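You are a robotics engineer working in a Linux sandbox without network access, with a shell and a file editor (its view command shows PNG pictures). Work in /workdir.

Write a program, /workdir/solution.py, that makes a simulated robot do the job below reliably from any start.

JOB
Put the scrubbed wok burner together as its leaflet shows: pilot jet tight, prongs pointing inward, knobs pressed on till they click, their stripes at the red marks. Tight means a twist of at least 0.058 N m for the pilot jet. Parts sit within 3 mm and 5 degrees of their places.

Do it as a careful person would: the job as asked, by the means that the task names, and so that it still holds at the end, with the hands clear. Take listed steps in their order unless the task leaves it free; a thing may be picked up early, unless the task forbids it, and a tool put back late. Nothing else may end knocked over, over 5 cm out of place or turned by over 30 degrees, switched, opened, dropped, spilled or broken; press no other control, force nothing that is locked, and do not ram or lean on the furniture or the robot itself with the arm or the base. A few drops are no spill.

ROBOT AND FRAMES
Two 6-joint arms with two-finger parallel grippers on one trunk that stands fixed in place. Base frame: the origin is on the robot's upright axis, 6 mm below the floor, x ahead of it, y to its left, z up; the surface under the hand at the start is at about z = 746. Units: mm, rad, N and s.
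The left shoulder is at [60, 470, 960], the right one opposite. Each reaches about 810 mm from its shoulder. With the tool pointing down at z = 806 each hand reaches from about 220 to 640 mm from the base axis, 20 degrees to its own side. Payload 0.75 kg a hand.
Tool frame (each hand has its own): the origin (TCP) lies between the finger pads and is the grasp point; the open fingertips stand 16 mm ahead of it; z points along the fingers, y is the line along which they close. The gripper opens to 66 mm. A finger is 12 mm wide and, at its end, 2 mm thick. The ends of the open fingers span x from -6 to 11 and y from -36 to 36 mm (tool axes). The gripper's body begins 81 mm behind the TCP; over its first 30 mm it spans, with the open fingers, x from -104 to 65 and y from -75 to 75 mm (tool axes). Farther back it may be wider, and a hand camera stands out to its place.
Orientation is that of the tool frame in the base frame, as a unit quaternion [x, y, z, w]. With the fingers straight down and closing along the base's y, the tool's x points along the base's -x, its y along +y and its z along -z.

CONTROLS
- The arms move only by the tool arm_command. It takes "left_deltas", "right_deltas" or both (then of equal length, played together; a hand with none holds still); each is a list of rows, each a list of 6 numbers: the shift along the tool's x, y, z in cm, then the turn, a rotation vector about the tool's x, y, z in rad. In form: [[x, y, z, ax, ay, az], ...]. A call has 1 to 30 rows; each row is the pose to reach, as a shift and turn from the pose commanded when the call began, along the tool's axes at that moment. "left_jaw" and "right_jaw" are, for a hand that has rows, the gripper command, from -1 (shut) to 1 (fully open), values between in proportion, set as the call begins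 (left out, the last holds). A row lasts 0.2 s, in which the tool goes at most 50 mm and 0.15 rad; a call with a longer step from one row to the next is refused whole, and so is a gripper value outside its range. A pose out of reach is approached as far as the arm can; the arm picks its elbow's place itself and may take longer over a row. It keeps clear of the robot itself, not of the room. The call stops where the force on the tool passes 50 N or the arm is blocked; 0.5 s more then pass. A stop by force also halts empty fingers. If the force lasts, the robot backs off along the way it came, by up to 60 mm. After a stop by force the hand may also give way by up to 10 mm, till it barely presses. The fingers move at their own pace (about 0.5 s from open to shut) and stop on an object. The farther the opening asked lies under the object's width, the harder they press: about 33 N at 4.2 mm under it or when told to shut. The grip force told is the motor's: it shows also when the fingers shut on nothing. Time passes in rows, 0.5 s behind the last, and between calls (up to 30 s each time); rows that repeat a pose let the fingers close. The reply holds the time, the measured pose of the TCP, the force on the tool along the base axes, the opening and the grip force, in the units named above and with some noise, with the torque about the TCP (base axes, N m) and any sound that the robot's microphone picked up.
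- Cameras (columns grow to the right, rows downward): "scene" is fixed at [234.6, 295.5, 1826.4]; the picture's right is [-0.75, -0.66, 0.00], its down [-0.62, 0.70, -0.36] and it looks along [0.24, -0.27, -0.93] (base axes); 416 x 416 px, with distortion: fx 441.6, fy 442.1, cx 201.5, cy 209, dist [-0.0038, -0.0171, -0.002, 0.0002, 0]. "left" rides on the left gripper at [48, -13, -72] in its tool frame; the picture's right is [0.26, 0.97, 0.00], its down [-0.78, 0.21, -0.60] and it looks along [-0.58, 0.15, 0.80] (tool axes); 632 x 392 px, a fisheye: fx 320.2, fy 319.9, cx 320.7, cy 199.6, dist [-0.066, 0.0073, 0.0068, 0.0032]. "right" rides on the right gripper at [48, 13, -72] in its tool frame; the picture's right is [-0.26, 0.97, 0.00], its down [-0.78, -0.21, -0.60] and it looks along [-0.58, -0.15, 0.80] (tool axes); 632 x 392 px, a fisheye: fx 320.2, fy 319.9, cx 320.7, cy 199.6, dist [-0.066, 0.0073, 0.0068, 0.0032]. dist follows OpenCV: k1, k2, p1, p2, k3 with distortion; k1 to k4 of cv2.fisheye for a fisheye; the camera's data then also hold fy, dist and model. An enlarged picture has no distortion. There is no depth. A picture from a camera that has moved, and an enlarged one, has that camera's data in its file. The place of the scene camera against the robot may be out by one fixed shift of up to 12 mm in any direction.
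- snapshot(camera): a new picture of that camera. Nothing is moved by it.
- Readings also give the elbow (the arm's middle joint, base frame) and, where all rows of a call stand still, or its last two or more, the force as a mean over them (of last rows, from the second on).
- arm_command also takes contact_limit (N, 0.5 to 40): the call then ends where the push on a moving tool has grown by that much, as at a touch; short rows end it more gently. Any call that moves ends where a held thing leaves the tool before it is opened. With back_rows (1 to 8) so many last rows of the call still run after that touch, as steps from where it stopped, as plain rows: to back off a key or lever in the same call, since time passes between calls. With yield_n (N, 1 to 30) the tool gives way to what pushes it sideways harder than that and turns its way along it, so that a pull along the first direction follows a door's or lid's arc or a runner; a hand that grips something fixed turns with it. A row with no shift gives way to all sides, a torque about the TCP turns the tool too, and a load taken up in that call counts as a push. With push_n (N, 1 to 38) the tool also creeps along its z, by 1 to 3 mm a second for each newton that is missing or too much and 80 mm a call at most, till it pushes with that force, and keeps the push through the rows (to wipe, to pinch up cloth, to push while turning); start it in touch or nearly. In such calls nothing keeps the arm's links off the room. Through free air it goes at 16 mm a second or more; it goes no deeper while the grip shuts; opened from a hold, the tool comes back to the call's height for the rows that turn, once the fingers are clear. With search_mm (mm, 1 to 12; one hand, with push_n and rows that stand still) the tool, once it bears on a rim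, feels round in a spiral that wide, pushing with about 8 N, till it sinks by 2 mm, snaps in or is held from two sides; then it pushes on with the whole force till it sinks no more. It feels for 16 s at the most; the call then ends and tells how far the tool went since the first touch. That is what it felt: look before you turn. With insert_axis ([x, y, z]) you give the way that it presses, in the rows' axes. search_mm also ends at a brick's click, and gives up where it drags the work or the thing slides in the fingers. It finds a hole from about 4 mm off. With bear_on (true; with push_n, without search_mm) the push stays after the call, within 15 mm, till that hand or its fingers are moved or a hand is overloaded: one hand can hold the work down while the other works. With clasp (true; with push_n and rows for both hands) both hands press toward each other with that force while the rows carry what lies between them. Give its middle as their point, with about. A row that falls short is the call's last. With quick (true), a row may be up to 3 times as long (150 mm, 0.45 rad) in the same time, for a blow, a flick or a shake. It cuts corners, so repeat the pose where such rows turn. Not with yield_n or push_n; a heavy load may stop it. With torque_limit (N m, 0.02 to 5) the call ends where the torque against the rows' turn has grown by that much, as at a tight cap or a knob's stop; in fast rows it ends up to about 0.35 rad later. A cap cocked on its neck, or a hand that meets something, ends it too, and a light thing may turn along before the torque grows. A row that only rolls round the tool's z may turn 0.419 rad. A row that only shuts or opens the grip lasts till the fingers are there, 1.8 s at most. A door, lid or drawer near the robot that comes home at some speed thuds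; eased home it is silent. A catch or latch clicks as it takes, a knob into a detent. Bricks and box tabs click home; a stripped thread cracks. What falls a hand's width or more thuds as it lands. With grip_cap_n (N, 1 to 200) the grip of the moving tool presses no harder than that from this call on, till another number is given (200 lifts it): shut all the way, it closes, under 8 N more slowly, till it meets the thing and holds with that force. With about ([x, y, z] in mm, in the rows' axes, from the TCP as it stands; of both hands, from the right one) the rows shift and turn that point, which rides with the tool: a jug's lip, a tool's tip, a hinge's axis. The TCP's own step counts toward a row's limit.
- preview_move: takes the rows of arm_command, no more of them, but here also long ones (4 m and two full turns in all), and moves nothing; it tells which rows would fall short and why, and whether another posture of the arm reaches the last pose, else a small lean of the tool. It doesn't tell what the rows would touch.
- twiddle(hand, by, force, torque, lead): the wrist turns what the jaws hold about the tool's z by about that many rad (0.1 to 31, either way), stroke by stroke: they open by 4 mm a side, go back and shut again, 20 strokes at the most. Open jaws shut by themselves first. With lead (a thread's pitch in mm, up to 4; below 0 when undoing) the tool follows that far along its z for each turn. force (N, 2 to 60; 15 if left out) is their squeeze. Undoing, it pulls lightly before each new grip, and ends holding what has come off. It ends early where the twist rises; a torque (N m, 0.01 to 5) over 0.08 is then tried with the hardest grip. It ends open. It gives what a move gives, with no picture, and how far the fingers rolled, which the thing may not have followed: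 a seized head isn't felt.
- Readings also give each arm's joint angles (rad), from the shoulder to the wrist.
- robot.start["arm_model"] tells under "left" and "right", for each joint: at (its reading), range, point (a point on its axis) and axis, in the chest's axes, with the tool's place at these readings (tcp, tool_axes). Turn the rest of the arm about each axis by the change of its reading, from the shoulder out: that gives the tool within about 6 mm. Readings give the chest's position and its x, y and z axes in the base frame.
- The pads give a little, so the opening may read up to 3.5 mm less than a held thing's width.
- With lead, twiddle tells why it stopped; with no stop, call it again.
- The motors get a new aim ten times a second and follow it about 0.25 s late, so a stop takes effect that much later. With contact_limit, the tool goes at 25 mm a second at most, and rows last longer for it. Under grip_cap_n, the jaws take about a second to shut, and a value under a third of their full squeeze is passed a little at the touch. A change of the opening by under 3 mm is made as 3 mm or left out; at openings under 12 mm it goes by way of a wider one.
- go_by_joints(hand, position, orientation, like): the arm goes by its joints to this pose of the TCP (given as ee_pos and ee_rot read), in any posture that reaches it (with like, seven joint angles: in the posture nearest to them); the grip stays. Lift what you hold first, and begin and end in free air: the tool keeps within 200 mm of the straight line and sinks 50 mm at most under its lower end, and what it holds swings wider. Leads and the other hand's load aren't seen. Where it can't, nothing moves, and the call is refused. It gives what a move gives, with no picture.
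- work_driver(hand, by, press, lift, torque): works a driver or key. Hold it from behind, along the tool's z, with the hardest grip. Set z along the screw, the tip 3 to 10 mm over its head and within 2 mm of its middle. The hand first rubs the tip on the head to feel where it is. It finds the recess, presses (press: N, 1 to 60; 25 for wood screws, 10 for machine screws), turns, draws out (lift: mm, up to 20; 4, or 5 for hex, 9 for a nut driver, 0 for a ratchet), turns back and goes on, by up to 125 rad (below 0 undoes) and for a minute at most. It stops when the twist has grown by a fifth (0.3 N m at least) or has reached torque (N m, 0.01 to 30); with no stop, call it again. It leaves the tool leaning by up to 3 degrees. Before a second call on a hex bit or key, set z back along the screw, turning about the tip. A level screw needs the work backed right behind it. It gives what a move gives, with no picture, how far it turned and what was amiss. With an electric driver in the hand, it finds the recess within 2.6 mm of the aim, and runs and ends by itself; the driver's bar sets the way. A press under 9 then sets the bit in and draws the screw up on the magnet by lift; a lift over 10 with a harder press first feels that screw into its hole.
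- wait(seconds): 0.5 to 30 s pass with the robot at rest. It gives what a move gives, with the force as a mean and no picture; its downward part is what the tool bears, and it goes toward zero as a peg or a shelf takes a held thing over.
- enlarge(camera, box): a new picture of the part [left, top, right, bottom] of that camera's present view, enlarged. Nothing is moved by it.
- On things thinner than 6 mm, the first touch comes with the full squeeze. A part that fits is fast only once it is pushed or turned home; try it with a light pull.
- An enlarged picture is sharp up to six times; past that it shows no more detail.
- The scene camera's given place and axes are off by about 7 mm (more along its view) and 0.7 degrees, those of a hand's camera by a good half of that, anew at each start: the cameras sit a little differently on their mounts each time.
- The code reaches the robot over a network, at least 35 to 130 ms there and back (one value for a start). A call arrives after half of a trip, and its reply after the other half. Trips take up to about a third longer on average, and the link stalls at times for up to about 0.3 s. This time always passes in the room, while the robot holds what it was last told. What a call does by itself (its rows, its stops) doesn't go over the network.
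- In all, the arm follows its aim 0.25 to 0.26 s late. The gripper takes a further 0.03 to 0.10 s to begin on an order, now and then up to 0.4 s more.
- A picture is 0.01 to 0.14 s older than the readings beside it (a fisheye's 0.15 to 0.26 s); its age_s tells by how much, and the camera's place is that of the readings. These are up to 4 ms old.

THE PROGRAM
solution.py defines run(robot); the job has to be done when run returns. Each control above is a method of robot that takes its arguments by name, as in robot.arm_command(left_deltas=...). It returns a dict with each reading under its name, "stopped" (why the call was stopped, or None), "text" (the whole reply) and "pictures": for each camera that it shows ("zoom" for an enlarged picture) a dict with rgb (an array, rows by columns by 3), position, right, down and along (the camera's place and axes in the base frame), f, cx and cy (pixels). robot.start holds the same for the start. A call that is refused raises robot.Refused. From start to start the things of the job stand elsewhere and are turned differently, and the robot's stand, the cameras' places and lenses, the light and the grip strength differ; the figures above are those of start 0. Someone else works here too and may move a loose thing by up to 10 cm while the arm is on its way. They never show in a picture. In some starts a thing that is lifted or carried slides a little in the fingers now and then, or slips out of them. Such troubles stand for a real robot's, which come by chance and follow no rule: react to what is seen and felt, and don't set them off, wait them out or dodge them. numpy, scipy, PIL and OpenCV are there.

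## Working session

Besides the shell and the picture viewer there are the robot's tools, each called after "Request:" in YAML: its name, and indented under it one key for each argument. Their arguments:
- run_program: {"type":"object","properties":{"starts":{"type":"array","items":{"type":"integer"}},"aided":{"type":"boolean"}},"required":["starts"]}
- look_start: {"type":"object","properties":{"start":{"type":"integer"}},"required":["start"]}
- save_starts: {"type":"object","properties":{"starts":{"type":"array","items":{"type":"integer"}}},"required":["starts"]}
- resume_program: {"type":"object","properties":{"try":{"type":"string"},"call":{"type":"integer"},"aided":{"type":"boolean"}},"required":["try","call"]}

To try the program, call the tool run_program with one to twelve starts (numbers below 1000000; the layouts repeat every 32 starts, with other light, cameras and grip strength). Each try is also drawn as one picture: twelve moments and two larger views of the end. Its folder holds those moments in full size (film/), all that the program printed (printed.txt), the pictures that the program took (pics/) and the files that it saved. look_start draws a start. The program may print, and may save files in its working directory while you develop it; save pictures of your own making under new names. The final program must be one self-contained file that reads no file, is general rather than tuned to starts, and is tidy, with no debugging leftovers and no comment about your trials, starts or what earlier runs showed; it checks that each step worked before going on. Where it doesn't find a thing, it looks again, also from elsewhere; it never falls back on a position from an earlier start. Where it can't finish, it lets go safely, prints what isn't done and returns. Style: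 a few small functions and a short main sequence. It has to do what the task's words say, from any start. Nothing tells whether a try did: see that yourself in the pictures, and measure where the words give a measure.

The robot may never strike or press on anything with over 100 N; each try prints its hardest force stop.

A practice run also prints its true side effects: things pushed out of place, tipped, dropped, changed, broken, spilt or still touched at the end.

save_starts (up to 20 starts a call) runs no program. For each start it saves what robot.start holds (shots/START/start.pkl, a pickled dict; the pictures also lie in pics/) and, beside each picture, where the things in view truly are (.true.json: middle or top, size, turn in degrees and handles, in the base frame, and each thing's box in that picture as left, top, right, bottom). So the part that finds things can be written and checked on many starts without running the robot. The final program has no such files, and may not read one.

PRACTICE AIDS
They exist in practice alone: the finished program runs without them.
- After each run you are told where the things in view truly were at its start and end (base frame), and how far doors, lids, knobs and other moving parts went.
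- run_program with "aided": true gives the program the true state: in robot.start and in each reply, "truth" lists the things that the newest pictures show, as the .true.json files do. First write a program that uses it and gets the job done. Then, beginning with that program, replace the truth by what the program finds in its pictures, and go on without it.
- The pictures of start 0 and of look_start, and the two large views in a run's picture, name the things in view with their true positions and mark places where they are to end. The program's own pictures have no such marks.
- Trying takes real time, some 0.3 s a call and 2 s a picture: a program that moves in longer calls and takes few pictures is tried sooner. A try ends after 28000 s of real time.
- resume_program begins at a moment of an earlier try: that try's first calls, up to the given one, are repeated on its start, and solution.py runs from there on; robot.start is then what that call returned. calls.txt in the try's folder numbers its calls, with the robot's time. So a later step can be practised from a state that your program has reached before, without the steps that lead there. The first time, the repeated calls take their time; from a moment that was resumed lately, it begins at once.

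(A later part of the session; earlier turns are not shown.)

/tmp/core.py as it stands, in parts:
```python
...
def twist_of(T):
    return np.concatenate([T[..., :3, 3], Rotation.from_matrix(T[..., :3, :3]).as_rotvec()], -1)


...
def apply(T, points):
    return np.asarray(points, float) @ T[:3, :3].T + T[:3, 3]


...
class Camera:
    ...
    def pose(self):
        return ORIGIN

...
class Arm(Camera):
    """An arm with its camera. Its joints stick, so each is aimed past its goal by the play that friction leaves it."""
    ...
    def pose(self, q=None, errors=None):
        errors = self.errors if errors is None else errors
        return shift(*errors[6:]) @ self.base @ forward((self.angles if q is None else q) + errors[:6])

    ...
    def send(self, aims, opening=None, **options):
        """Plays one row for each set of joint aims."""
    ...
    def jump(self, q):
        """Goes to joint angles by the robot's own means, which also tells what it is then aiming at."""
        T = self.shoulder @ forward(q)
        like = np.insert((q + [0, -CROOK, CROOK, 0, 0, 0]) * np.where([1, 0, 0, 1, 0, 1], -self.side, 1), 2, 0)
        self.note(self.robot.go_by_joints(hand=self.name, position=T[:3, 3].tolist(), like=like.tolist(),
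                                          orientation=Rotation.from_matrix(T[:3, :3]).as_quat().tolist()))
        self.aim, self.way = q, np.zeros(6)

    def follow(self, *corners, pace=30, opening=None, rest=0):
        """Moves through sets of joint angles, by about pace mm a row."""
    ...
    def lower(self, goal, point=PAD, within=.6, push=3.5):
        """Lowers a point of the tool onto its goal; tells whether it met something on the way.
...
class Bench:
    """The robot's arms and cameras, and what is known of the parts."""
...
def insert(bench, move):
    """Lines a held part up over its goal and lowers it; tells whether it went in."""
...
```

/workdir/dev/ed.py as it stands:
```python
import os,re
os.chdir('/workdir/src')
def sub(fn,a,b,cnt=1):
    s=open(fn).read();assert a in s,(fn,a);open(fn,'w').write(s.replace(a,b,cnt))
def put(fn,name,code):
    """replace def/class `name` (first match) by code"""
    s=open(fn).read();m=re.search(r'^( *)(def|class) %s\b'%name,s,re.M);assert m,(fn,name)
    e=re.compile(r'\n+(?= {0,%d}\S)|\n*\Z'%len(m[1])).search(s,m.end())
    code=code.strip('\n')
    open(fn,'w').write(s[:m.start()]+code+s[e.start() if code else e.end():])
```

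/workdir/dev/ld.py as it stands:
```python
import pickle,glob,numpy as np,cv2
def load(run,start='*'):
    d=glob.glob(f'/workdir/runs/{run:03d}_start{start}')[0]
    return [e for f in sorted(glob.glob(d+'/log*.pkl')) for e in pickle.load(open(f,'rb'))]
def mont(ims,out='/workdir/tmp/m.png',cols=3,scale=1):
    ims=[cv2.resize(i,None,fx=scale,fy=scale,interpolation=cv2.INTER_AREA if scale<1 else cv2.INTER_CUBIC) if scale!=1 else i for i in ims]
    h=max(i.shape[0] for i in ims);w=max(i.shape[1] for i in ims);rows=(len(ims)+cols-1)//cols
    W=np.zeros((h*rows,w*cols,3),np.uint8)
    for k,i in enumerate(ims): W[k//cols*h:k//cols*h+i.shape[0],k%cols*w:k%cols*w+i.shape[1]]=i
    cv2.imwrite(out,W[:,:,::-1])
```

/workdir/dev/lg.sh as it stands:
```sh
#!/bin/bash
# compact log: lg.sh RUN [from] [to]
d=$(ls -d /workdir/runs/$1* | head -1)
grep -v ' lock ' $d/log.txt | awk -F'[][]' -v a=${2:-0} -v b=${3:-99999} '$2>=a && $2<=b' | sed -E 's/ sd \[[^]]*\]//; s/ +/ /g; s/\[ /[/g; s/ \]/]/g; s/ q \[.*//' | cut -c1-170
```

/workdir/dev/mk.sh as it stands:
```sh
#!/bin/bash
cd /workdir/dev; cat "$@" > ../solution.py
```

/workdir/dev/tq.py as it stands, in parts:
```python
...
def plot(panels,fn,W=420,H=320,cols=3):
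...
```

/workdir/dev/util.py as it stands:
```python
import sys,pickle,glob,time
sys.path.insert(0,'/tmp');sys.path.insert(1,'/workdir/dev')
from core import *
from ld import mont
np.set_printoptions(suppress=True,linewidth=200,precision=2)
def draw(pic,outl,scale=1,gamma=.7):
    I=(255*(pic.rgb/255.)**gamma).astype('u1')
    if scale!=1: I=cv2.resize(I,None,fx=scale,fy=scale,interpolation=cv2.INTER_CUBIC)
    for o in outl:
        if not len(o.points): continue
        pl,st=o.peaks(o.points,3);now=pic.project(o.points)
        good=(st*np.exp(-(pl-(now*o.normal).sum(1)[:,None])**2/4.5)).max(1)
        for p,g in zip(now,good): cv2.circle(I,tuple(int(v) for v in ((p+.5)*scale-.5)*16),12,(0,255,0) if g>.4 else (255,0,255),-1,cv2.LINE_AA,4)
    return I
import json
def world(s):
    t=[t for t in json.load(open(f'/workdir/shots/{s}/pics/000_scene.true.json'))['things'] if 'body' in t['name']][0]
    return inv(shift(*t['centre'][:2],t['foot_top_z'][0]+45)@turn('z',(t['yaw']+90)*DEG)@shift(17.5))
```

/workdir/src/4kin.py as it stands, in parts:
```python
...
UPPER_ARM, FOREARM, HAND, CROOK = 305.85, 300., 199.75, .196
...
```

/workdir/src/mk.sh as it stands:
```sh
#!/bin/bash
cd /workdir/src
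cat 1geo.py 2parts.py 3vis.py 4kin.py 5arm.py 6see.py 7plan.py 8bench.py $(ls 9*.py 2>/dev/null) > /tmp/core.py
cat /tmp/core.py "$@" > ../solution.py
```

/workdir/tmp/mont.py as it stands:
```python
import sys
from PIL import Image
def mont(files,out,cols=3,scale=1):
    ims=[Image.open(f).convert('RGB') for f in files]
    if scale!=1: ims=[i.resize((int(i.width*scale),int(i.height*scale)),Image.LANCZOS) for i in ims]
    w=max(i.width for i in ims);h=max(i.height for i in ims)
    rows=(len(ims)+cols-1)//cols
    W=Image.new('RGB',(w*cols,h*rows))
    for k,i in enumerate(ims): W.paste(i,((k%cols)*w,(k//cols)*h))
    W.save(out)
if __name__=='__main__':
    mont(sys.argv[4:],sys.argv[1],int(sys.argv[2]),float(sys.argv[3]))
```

```bash
cd /workdir
cd runs/020_start1; python ../../tmp/mont.py /tmp/m.png 3 .75 o0359.jpg o0360.jpg o0450.jpg o0508.jpg o0509.jpg o0343.jpg o0274.jpg o0319.jpg o0320.jpg
```

```text
(no output)
```

View /tmp/m.png

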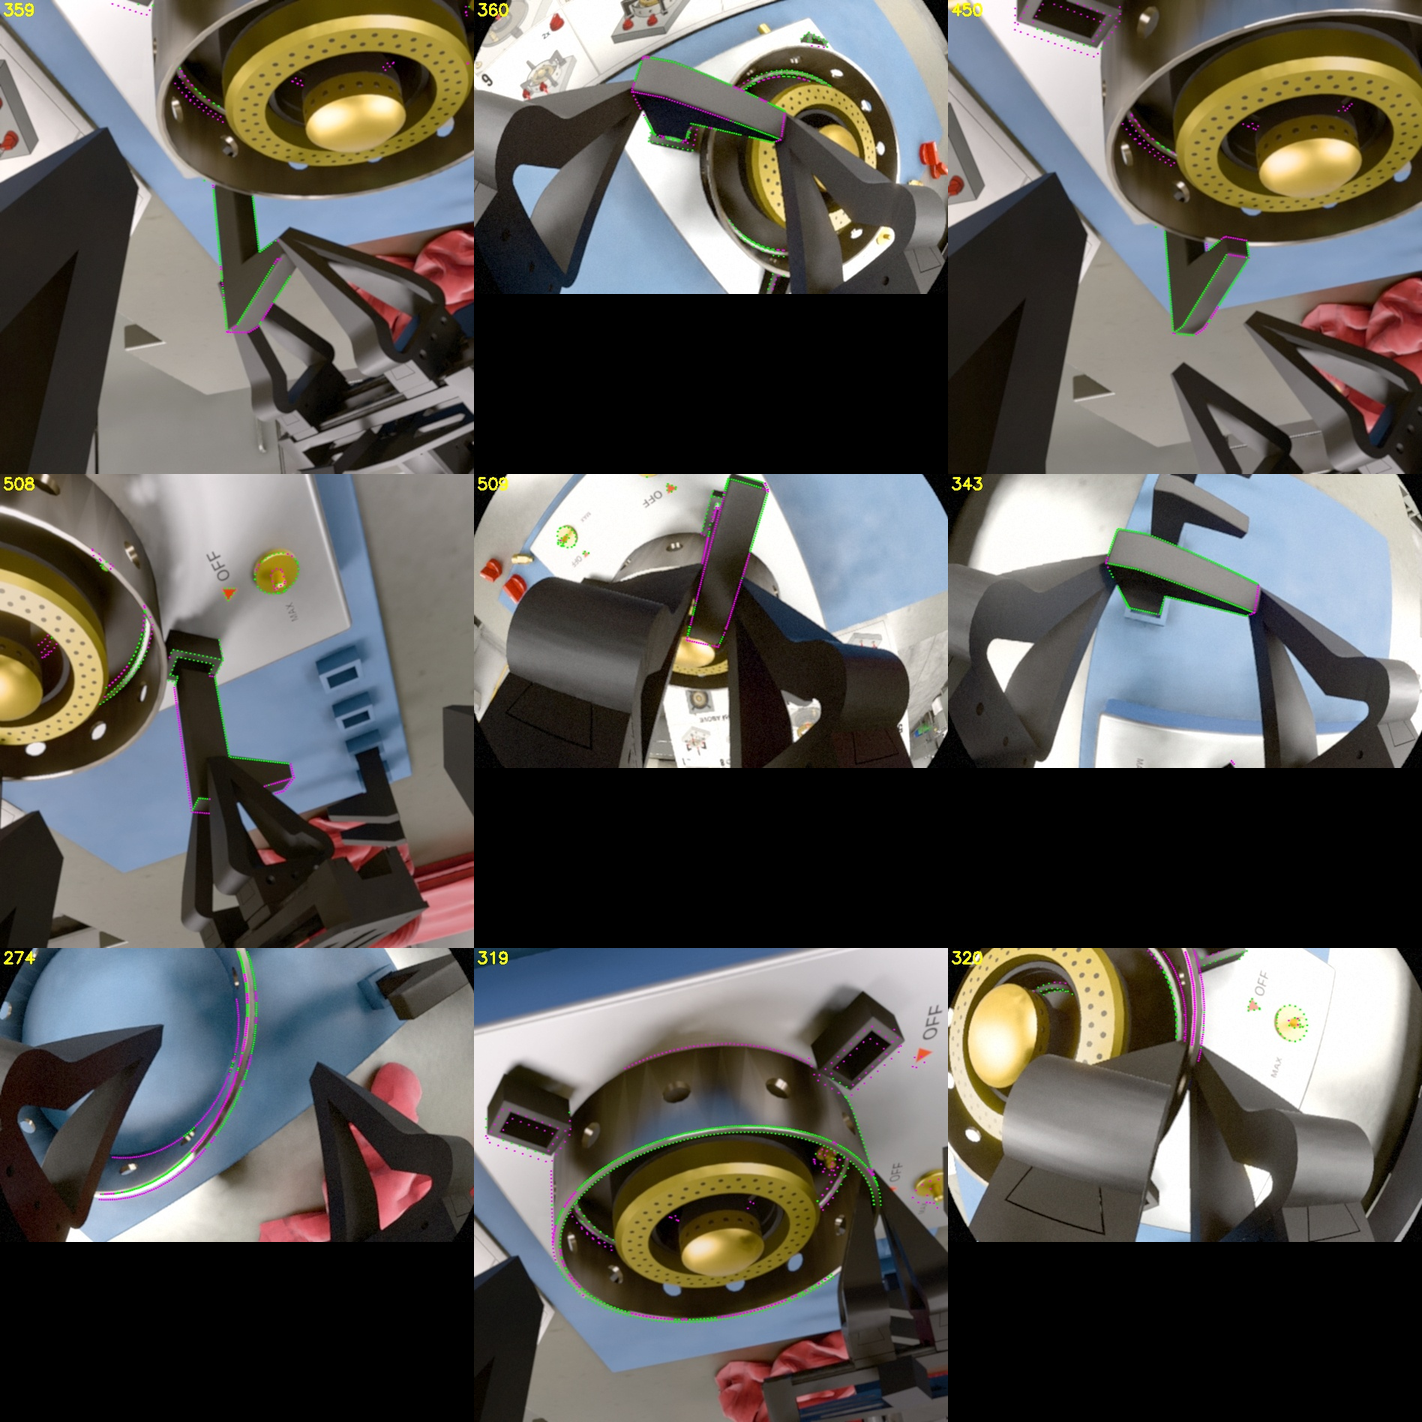

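```bash
cd /workdir/dev; grep ' lock ' ../runs/020_start1/log.txt | head -36 | sed -E 's/ +/ /g'; cat > /tmp/a.py <<'E'
import sys;sys.path.insert(0,'/workdir/dev')
from util import *
k=pickle.load(open('/workdir/runs/020_start1/k0450.pkl','rb'))
for a in k['arms']:
    A=Arm.__new__(Arm);A.__dict__.update(a);print(A.name,A.errors*([57.3]*6+[1]*3))
    for q,T in A.sightings: print(q,twist_of(inv(A.pose(q))@T)*[1,1,1,57.3,57.3,57.3])
for s in pickle.load(open('/workdir/runs/020_start1/sends.pkl','rb')):
    if 'watch' in s['by']: print(s['n'],s['arm'],s['q'],s['way'])
E
python /tmp/a.py; ls ../runs/020_start1/pics | head -5; ls ../runs/017_start1/pics | head -60 | tr '\n' ' '
```

```text
[203] lock 0.71 [-0.6 0.5 -0.9 -0.1 -0. 0. ] sd [0.2 0.1 0.2]
[204] lock 0.73 [ 0.7 -0.1 0.4 -0. -0.1 -0.3] sd [0.4 0.3 0.4]
[214] lock 0.72 [-0.6 0.6 -0.8 -0.1 -0.1 -0. ] sd [0.1 0.1 0.1]
[215] lock 0.71 [ 0.6 -0.4 0.7 0. -0.2 -0.2] sd [0.2 0.2 0.3]
[220] lock 0.70 [-0.7 0.5 -0.8 -0.1 -0.1 0. ] sd [0.1 0.1 0.1]
[221] lock 0.71 [ 0.1 0. 0.4 0.1 -0.2 -0.1] sd [0.2 0.2 0.3]
[224] lock 0.66 [-0.5 0.4 -1. -0.1 -0.1 0. ] sd [0.1 0.1 0.1]
[245] lock 0.60 [-0.6 0.5 -1.1 -0.1 -0. 0. ] sd [0.1 0.1 0.2]
[246] lock 0.69 [ 0.3 -0. -0.2 -0.1 -0.2 -0.2] sd [0.3 0.2 0.2]
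[252] lock 0.60 [-0.7 0.5 -1.1 -0.1 -0. -0. ] sd [0.1 0.1 0.2]
[253] lock 0.71 [ 1.1 -0.3 0.3 -0. -0.2 -0.2] sd [0.2 0.2 0.3]
[264] lock 0.59 [-0.7 0.5 -1.2 -0.1 -0. 0. ] sd [0.1 0.1 0.2]
[265] lock 0.68 [ 0.1 -0.1 0.4 -0. -0.1 -0.2] sd [0.2 0.2 0.3]
[268] lock 0.58 [-0.7 0.5 -1.2 -0.1 -0. -0. ] sd [0.1 0.1 0.2]
[299] lock 0.52 [-1.1 -1.6 -1.8 -0.2 0. -0.1] sd [0.2 0.3 0.3]
[300] lock 0.78 [-0.5 -0.5 -0.1 -0. 0.1 -0. ] sd [0.2 0.2 0.5]
[305] lock 0.34 [ 0.6 -0.5 -0.9 -0.1 -0.2 0.1] sd [0.2 0.3 0.3]
[306] lock 0.76 [-0.2 -0.4 0.2 -0.1 0.1 0. ] sd [0.2 0.2 0.5]
[319] lock 0.30 [ 0.5 -0.7 -1. -0.2 -0.2 0.2] sd [0.2 0.3 0.3]
[320] lock 0.76 [-0.6 -0.2 0.1 -0. 0.1 -0. ] sd [0.1 0.2 0.5]
[323] lock 0.30 [ 0.3 -0.6 -0.9 -0.2 -0.2 0.1] sd [0.2 0.3 0.3]
[348] lock 0.20 [ 0.2 -0.3 -0.9 0. -0.2 0.1] sd [0.4 0.6 0.4]
[349] lock 0.75 [-0.5 -0.1 0.1 -0.1 0. -0.1] sd [0.4 0.3 0.4]
[359] lock 0.12 [-0.1 -0.1 -0.2 0. -0. 0. ] sd [0.4 0.5 0.4]
[360] lock 0.72 [-0.2 -0.4 0.1 0. 0.1 -0.2] sd [0.3 0.3 0.4]
[396] lock 0.15 [-0.1 -0. -0.1 0. 0. -0. ] sd [0.4 0.5 0.5]
[397] lock 0.71 [-0.2 -0.3 0.1 0. 0.1 -0.1] sd [0.2 0.2 0.4]
[398] lock 0.13 [-0.1 -0.1 -0.1 0. 0. -0. ] sd [0.4 0.5 0.5]
[399] lock 0.71 [-0.2 -0.3 0.1 0. 0.1 -0.1] sd [0.2 0.2 0.4]
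[403] lock 0.15 [-0. -0. -0. 0.1 -0. -0. ] sd [0.4 0.5 0.4]
[404] lock 0.72 [-0.4 0.1 -0.1 0.1 0.1 -0.3] sd [0.3 0.2 0.4]
[446] lock 0.17 [ 0.1 -0.4 -0.4 0. 0. 0.2] sd [0.3 0.5 0.5]
[447] lock 0.73 [-0. 0. -0. 0. 0. -0.1] sd [0.2 0.2 0.4]
[450] lock 0.17 [ 0.2 -0.4 -0.4 0. -0. 0.1] sd [0.4 0.5 0.5]
[476] lock 0.71 [-1.4 -1.4 -1.8 -0.3 0.2 0.1] sd [0.2 0.4 0.4]
[477] lock 0.62 [-0.4 -0.1 -0. 0. 0. 0.1] sd [0.4 0.4 0.5]
left [ -0.63  -0.17   0.11   3.03  -1.82   4.41 -19.54 -18.33  -6.58]
[-0.84  0.75  1.03  0.02  1.11 -0.05] [ 0.01  0.41 -0.07 -0.03  0.02  0.05]
[-0.99  0.94  0.62  0.13  1.48 -0.89] [ 0.35 -0.37  0.93 -0.16 -0.2  -0.02]
[-0.54  0.98  0.63 -0.24  1.29  1.85] [ 0.01  0.43 -0.59  0.06 -0.02 -0.14]
[-0.49  0.92  0.81 -0.48  0.99  2.84] [ 0.28  0.4  -0.65  0.03  0.09  0.01]
[-0.95  0.79  0.93  0.08  0.98 -1.42] [ 0.56  0.15  1.12 -0.11 -0.27  0.12]
right [  0.65  -0.29   0.08  -0.9    0.44   3.31  -7.06 -16.08  -5.69]
[ 0.83  0.73  1.07 -0.02  1.1   0.05] [ 0.17 -0.16  0.03  0.08 -0.5  -0.05]
[ 0.97  0.95  0.61 -0.13  1.47  0.89] [ 0.22  0.74  0.05  0.49 -0.45 -0.14]
[ 0.54  0.98  0.63  0.24  1.29 -1.85] [ 0.49  0.31  0.2   0.56 -0.91  0.08]
[ 0.48  0.89  0.85  0.49  0.98 -2.85] [ 0.28  0.48 -0.1   0.77 -0.46  0.12]
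[ 0.94  0.77  0.99 -0.08  0.95  1.41] [ 0.03  0.06 -0.14  0.35 -0.25  0.  ]
182 right [ 0.29  0.99  0.57  0.02  1.54 -0.01] [-1. -1. -1. -1.  1. -1.]
183 right [ 0.29  1.01  0.6   0.01  1.52 -0.02] [ 1.  1.  1. -1. -1. -1.]
226 right [ 0.59  0.41  1.74 -0.21  0.78  0.75] [-1. -1.  1.  1. -1.  1.]
227 right [ 0.59  0.41  1.74 -0.2   0.79  0.74] [-1.  1.  1.  1.  1. -1.]
269 left [-0.32  0.65  1.01 -0.06  1.52  0.44] [ 1. -1.  1.  1.  1. -1.]
270 left [-0.31  0.65  1.   -0.05  1.53  0.44] [ 1. -1. -1.  1.  1. -1.]
297 right [ 0.37  0.91  0.67  0.51  1.4  -1.34] [ 1.  1. -1.  1. -1. -1.]
298 right [ 0.37  0.9   0.67  0.52  1.41 -1.35] [-1. -1.  1.  1.  1. -1.]
325 left [-0.72  0.39  1.35 -0.06  1.41 -0.57] [-1. -1.  1.  1.  1.  1.]
326 left [-0.72  0.41  1.36 -0.05  1.42 -0.58] [-1.  1.  1.  1.  1. -1.]
452 left [-0.7   0.24  1.84  0.13  0.86 -0.76] [-1. -1.  1.  1.  1.  1.]
453 left [-0.7   0.25  1.85  0.14  0.86 -0.76] [-1.  1.  1.  1.  1. -1.]
474 right [ 0.71  0.58  1.07  0.36  1.08 -0.8 ] [ 1. -1.  1. -1. -1.  1.]
475 right [ 0.71  0.58  1.08  0.36  1.07 -0.8 ] [ 1. -1.  1. -1. -1.  1.]
212_zoom.json
212_zoom.png
216_zoom.json
216_zoom.png
220_right.json
000_left.json 000_left.png 000_right.json 000_right.png 000_scene.json 000_scene.png 009_zoom.json 009_zoom.png 010_zoom.json 010_zoom.png 012_zoom.json 012_zoom.png 013_zoom.json 013_zoom.png 014_zoom.json 014_zoom.png 015_zoom.json 015_zoom.png 016_zoom.json 016_zoom.png 017_zoom.json 017_zoom.png 018_zoom.json 018_zoom.png 019_zoom.json 019_zoom.png 020_zoom.json 020_zoom.png 021_zoom.json 021_zoom.png 022_zoom.json 022_zoom.png 024_zoom.json 024_zoom.png 025_zoom.json 025_zoom.png 026_zoom.json 026_zoom.png 027_zoom.json 027_zoom.png 028_zoom.json 028_zoom.png 034_left.json 034_left.png 035_zoom.json 035_zoom.png 038_left.json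 038_left.png 039_zoom.json 039_zoom.png 043_left.json 043_left.png 044_zoom.json 044_zoom.png 047_left.json 047_left.png 048_zoom.json 048_zoom.png 052_left.json 052_left.png 
```

```bash
cd /workdir/dev; cat > /tmp/a.py <<'E'
import sys;sys.path.insert(0,'/workdir/dev')
from util import *
np.set_printoptions(precision=1)
S=[s for s in pickle.load(open('/workdir/runs/020_start1/sends.pkl','rb')) if s['arm']=='left']
for lo,hi,n in ((360,382,360),(504,528,509),(628,645,632)):
  t=pickle.load(open('/workdir/runs/020_start1/t%04d.pkl'%n,'rb'));P=[s for s in S if s['n']<=n][-1]['pose'];f=(inv(P)@t['result'][1])[:3,3]
  for a,b in zip(S,S[1:]):
    if lo<b['n']<=hi: print(b['n'],abs(apply(b['pose'],f))-[71.4,71.4,0],'da',((b['aim']-a['aim'])*1e3).round().astype(int),'dq',((b['q']-a['q'])*1e3).round().astype(int),b['F'][2])
E
python /tmp/a.py | sed -E 's/ +/ /g'
```

```text
361 [-0.1 -2.1 22.6] da [ 0 1 1 -7 0 9] dq [ 0 -1 1 -19 -4 11] 0.1
362 [-0.4 0.7 20.8] da [ 0 0 0 17 11 -5] dq [ 0 0 3 12 3 -2] -1.0
363 [-1. 0.3 19.2] da [ 0 2 2 -11 -14 6] dq [ 0 2 0 -3 0 1] -0.9
364 [ 0.8 -0.4 20.4] da [ 0 0 0 0 -5 0] dq [ 0 0 0 -2 -8 4] -0.9
365 [-0.1 1.3 18.2] da [ 0 0 0 8 11 -7] dq [ 0 1 3 8 2 -10] -0.1
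366 [-0.3 -0.3 18.6] da [ 0 0 0 -13 -10 9] dq [ 0 0 1 -9 -4 5] -1.7
367 [-0.2 -0.5 17.6] da [ 0 1 1 7 -2 4] dq [ 1 2 -1 -8 1 19] -0.4
368 [-0.4 -0.6 17.6] da [ 0 0 0 4 -1 -13] dq [ -1 -1 1 6 -2 -14] -1.2
369 [ 1. 0.5 17.8] da [ 0 0 0 3 0 -1] dq [ 0 0 1 10 -5 -7] -0.8
370 [-1.5 1.1 16.5] da [ 0 0 0 -11 10 6] dq [ 0 0 -2 -1 14 -3] -1.2
371 [ 1.3 -1.4 18.6] da [ 0 0 0 -4 -15 6] dq [ 1 2 -2 -14 -14 16] -0.9
372 [-1.1 0.2 17. ] da [ 0 0 0 12 15 -8] dq [-1 -2 2 8 10 -7] -1.5
373 [ 0.4 1.6 17. ] da [ 0 0 0 0 -12 0] dq [ 0 -1 3 10 -6 -8] -1.1
374 [ 0.3 -1.4 18.4] da [ -5 0 0 -15 -2 10] dq [ -1 1 -3 -14 -2 13] -1.6
375 [-0.2 -1.1 17.8] da [ 5 0 0 13 11 -9] dq [ 0 0 1 1 1 -4] -1.7
376 [-0.5 1.2 16.6] da [ 0 0 0 6 2 -3] dq [-1 -1 2 15 3 -9] -0.4
377 [-0.1 1.2 16.9] da [ 0 0 0 -12 -12 5] dq [ 0 -1 1 1 -4 -4] -2.5
378 [-0.6 0. 16.9] da [ 0 0 0 -7 -3 5] dq [ 0 0 1 -11 -1 8] -0.8
379 [-0.6 0. 16.9] da [ 0 0 0 0 -2 2] dq [0 0 0 0 0 0] -1.8
380 [ 2.1 -2.6 19.6] da [ 0 0 0 0 -2 2] dq [ 0 0 0 -13 -16 15] -1.3
381 [-1.3 2. 15.5] da [ 1 0 0 17 21 -13] dq [ 1 2 -4 19 27 -19] -1.8
382 [-1.1 0.2 15.9] da [ 0 0 0 -15 -16 10] dq [ 1 2 -2 -17 -1 13] -1.5
505 [-1. -1.6 24.6] da [ 0 30 2 0 -10 0] dq [ -1 -1 1 2 -12 -2] -0.2
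506 [ 1.2 0.6 24. ] da [ 0 0 0 3 15 -9] dq [ 0 -1 2 1 10 1] -0.2
507 [ 0.4 0.4 23.7] da [ 0 1 2 1 -13 -6] dq [ 0 1 0 1 -3 -8] -1.3
510 [-0. -1.7 23.6] da [ 0 3 7 -8 -12 6] dq [ -1 -1 4 -4 -10 -1] 0.0
511 [ 0.3 1.4 20.8] da [ 5 0 0 10 11 3] dq [3 1 7 1 0 3] -0.7
512 [-0.5 1. 20.9] da [ 0 0 0 -11 -11 5] dq [ 0 -1 1 0 -4 7] -0.7
513 [-0. 0.2 21. ] da [ 0 0 0 -5 -1 -5] dq [ 0 1 -2 -5 2 0] -2.0
514 [-0.9 -2.1 21.1] da [ 0 2 5 -1 -8 0] dq [ 1 0 1 -6 -9 1] -0.9
515 [ 0.4 1.6 19.9] da [ 0 0 0 10 14 0] dq [ 0 2 -1 9 13 -2] -0.5
516 [ 0.4 -0.2 18.8] da [ 0 0 0 -11 -12 5] dq [ 0 1 2 -6 -7 2] -2.3
517 [-0.1 -0.5 17.2] da [ 0 1 2 7 -3 0] dq [ 0 2 2 0 -6 1] -0.8
518 [ 1.2 2.1 16.3] da [ 0 0 0 1 9 -5] dq [ 0 0 0 5 10 2] -2.3
519 [ 1. -0.8 16.4] da [ 0 0 0 -10 -15 -3] dq [ 1 0 1 -10 -9 -4] -1.8
520 [-1.1 0.2 16. ] da [ 0 0 0 11 -1 6] dq [ 0 0 1 8 -5 0] -1.4
521 [ 0.7 0.6 15.8] da [ 0 0 0 -9 10 2] dq [ 0 -1 1 -2 5 0] -1.9
522 [-1.6 -1.1 16.4] da [ 0 0 0 0 -10 2] dq [ 1 0 0 -1 -11 2] -1.3
523 [-0.1 -0.9 15.7] da [ 0 0 0 0 14 0] dq [ 0 1 0 -4 5 1] -2.3
524 [ 2.1 1.8 14.9] da [0 0 0 9 2 1] dq [-1 0 2 5 11 -1] -0.8
525 [-1.1 -1.3 15.8] da [ 0 0 0 -7 -17 0] dq [ 1 1 -1 -4 -15 3] -1.6
526 [ 0.9 1.8 15. ] da [ 0 0 0 8 13 -5] dq [-1 0 2 7 11 -2] -2.0
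527 [ 1.3 0. 14.9] da [ 0 0 0 -10 -14 -2] dq [ 1 3 -5 -8 1 -3] -1.4
528 [-1.2 -1.6 15.9] da [ 0 0 0 9 -4 6] dq [ 1 -2 2 -1 -12 8] 1.2
629 [-1.9 -0.6 24.7] da [ -6 -44 -23 12 29 -8] dq [ -4 -13 -11 13 19 -6] -2.4
630 [-1.7 0.1 22.5] da [ 0 30 16 0 -10 0] dq [ 0 -2 11 2 -10 0] -2.1
633 [ 2.5 1.2 20.9] da [ 0 0 0 -12 12 0] dq [ 0 3 -3 -5 17 -2] -1.8
634 [-0.2 0.4 21.1] da [ 5 0 0 7 -17 5] dq [ 2 2 -3 0 -7 4] -2.1
635 [-1.1 -2.7 20.7] da [ 0 2 5 -9 -8 1] dq [ 1 0 5 -11 -15 6] -0.3
636 [ 1.1 1.6 19.4] da [ 0 0 0 12 17 -6] dq [ 0 1 0 8 17 -1] -2.2
637 [ 0.8 -0.1 19.6] da [ 0 0 0 -9 -14 -2] dq [ 0 -1 2 -4 -7 -3] -1.0
638 [-1.5 0.2 19.8] da [ 0 0 0 8 -2 4] dq [ 0 0 1 7 -7 -2] -0.9
639 [-0.4 0.3 19.4] da [ 0 0 0 -11 11 2] dq [ 0 1 0 -1 3 0] -0.6
640 [ 0.3 -0.5 19.1] da [ 0 1 2 -3 -9 2] dq [ 0 1 0 -5 0 0] -1.3
641 [-0.6 -0.4 18.3] da [ 0 0 1 8 -1 3] dq [ 2 1 1 -4 -4 15] -1.5
642 [ 0.7 2.2 15.6] da [ 0 0 0 0 10 -10] dq [ -1 0 8 8 0 -12] -0.8
643 [ 1.4 0. 15.9] da [ 0 0 0 -12 -14 6] dq [ 1 2 -4 -11 1 5] -1.9
644 [-1.7 -1. 16.7] da [ 0 0 0 10 -4 1] dq [ -1 -1 2 7 -14 -2] -1.5
645 [ 1.3 0.5 15.9] da [ 0 0 0 -7 15 0] dq [ 1 -1 2 -4 10 1] -1.6
```

```bash
cd /workdir/src; cat > x4.py <<'E'
def main(robot):
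    b=Bench(robot);a=b.arms[1];R=[]
    a.jump(np.array([.6,0,1.75,0,1.39,0]));q=np.array([.1,.95,.7,.2,.9,.5]);a.follow(q,pace=45);q=a.aim.copy()
    def st(tag,d,n,rows=1):
        for _ in range(n):
            a.send([a.aim+np.array(d)/1000*(k+1)/rows for k in range(rows)]);R.append((tag,a.aim,np.delete(a.reply['right_joint angles'],2)+[0,CROOK,-CROOK,0,0,0],a.angles))
    st(0,[0,0,0,0,0,1.5],30);st(0,[0,0,0,0,0,-1.5],20)
    st(1,[0,0,0,0,1,0],40);st(1,[0,0,0,0,-1,0],30)
    st(2,[0,0,0,0,5,0],12);st(2,[0,0,0,0,-5,0],12)
    st(3,[.5,0,0,0,0,0],25);st(3,[3,0,0,0,0,0],20)
    pickle.dump(R,open('R.pkl','wb'))
E
./mk.sh dbg.py x4.py
```

```text
(no output)
```

Request:
run_program:
  starts: [1]
  aided: true

```text
start 1: the program ran to its end; ended at 156 s after 192 calls; force stops 0; side effects: none; picture: runs/021_start1/film.png
truly, at the start (base frame, mm): inner burner middle [506.0, -155.0, 777.0], turned -92.0 degrees; flame crown middle [651.0, -164.0, 769.0], turned 26.0 degrees; burner ring middle [656.0, -299.0, 774.0], turned 84.0 degrees; flame ring middle [512.0, -280.0, 765.0], turned -92.0 degrees; wind guard middle [586.0, 264.0, 780.0], turned 170.0 degrees; wok prong middle [448.0, 347.0, 798.0], turned -92.0 degrees; wok prong middle [446.0, 295.0, 798.0], turned -92.0 degrees; wok prong middle [445.0, 243.0, 798.0], turned -92.0 degrees; wok prong middle [443.0, 191.0, 798.0], turned -92.0 degrees; pilot jet middle [396.0, -173.0, 765.0], turned 48.0 degrees; gas knob middle [405.0, -238.0, 772.0], turned -106.0 degrees; gas knob middle [342.0, -279.0, 760.0], turned 120.0 degrees; wok burner body middle [548.0, 9.0, 789.0], turned -92.0 degrees; burner board middle [555.0, 9.0, 758.0], turned -92.0 degrees
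truly, at the end (base frame, mm): inner burner middle [506.0, -155.0, 777.0], turned -92.0 degrees; flame crown middle [651.0, -164.0, 769.0], turned 26.0 degrees; burner ring middle [656.0, -299.0, 774.0], turned 84.0 degrees; flame ring middle [512.0, -280.0, 765.0], turned -92.0 degrees; wind guard middle [586.0, 264.0, 780.0], turned 170.0 degrees; wok prong middle [448.0, 347.0, 798.0], turned -92.0 degrees; wok prong middle [446.0, 295.0, 798.0], turned -92.0 degrees; wok prong middle [445.0, 243.0, 798.0], turned -92.0 degrees; wok prong middle [443.0, 191.0, 798.0], turned -92.0 degrees; pilot jet middle [396.0, -173.0, 765.0], turned 48.0 degrees; gas knob middle [405.0, -238.0, 772.0], turned -106.0 degrees; gas knob middle [342.0, -279.0, 760.0], turned 120.0 degrees; wok burner body middle [548.0, 9.0, 789.0], turned -92.0 degrees; burner board middle [555.0, 9.0, 758.0], turned -92.0 degrees; wok burner leaflet middle [829.0, 1.0, 878.0], turned -92.0 degrees
real 111 s {'go_by_joints': 1, 'arm_command': 110}
```

```bash
cd /workdir/dev; cat > /tmp/a.py <<'E'
import sys;sys.path.insert(0,'/workdir/dev')
from tq import *
R=pickle.load(open(sorted(glob.glob('/workdir/runs/*/R.pkl'))[-1],'rb'));P=[]
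for t in sorted({r[0] for r in R}):
    A=np.array([r[1] for r in R if r[0]==t]);Q=np.array([r[2] for r in R if r[0]==t]);n=np.arange(len(A))*1.
    P.append(('test %s: q1 blue q2 red q3 green q4 black q5 mag q6 ochre'%t,[(n+j*.1,(Q[:,j]-A[0,j])*1e3) for j in range(6)]))
plot(P,'/tmp/m.png',W=620,H=400,cols=2)
E
python /tmp/a.py
```

```text
(no output)
```

View /tmp/m.png

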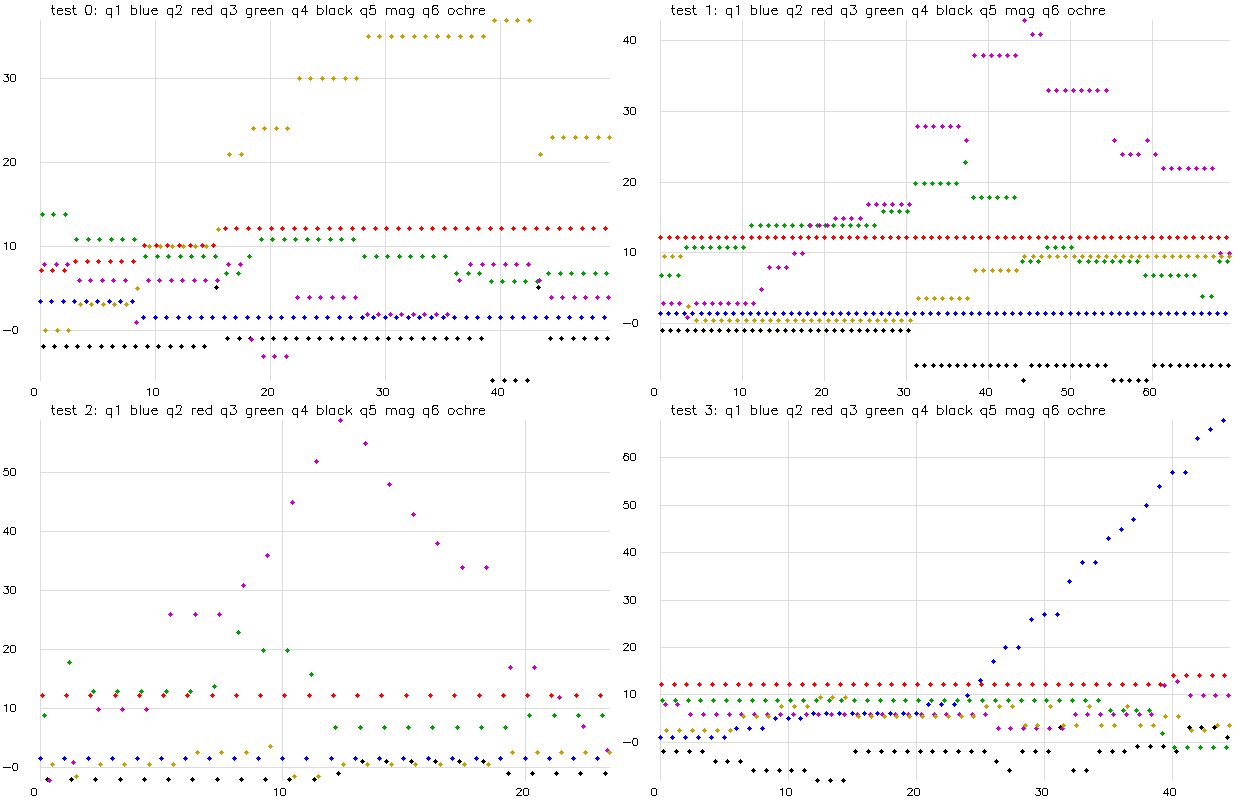

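```bash
cd /workdir && ls src dev runs | head -80 && wc -l src/*.py
```

```text
dev:
P.json
ba.py
cal12.pkl
core_old.py
e1.py
e2.py
e3.py
e4.py
e5.py
e6.py
e7.py
ed.py
geo.py
hv12.pkl
hv6.pkl
jr.py
ld.py
lg.sh
lib0.py
mk.sh
models.py
rect.py
rect2.py
s1.py
sn.py
t1.py
t2.py
t3.py
t4.py
t5.py
t6.py
t7.py
t8.py
t9.py
tq.py
util.py
v1.py
v2.py
v3.py
v4.py
v5.py
v6.py
vis.py

runs:
004_start2
005_start2
006_start1
007_start1
008_start1
009_start1
010_start1
011_start1
011_start2
012_start1
013_start1
014_start24
014_start3
015_start11
015_start13
015_start17
015_start2
015_start29
015_start30
015_start9
016_start1
017_start1
018_start1
019_start1
020_start1
021_start1

src:
1geo.py
2parts.py
3vis.py
4kin.py
5arm.py
6see.py
  151 src/1geo.py
   95 src/2parts.py
  143 src/3vis.py
   42 src/4kin.py
  162 src/5arm.py
  116 src/6see.py
  110 src/7plan.py
  155 src/8bench.py
  136 src/9act.py
   93 src/dbg.py
   23 src/x1.py
    4 src/x2.py
   32 src/x3.py
   11 src/x4.py
 1273 total
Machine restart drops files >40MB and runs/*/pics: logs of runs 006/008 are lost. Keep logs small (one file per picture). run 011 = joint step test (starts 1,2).
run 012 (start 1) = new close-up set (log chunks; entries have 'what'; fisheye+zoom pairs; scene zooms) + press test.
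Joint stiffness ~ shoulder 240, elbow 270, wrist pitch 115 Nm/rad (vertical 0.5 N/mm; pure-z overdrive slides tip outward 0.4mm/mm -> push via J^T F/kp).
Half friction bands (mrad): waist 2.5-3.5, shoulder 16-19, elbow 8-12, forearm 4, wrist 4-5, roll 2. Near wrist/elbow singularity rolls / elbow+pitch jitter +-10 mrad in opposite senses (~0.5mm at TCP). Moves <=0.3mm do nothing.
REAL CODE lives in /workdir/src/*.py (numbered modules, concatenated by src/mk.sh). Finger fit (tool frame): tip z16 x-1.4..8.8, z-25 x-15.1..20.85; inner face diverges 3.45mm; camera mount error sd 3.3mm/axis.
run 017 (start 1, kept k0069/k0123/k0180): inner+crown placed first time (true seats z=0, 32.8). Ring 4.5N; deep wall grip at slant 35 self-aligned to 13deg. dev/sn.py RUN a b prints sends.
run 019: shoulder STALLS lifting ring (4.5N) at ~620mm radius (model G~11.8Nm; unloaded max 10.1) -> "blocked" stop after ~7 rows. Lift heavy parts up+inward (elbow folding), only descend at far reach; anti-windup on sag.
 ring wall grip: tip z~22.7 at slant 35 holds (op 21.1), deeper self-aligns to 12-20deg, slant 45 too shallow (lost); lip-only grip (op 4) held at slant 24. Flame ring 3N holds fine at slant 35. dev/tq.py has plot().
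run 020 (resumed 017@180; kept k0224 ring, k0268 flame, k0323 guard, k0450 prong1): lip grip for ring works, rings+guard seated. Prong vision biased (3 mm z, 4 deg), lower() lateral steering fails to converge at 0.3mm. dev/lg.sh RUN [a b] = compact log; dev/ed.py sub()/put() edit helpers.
```

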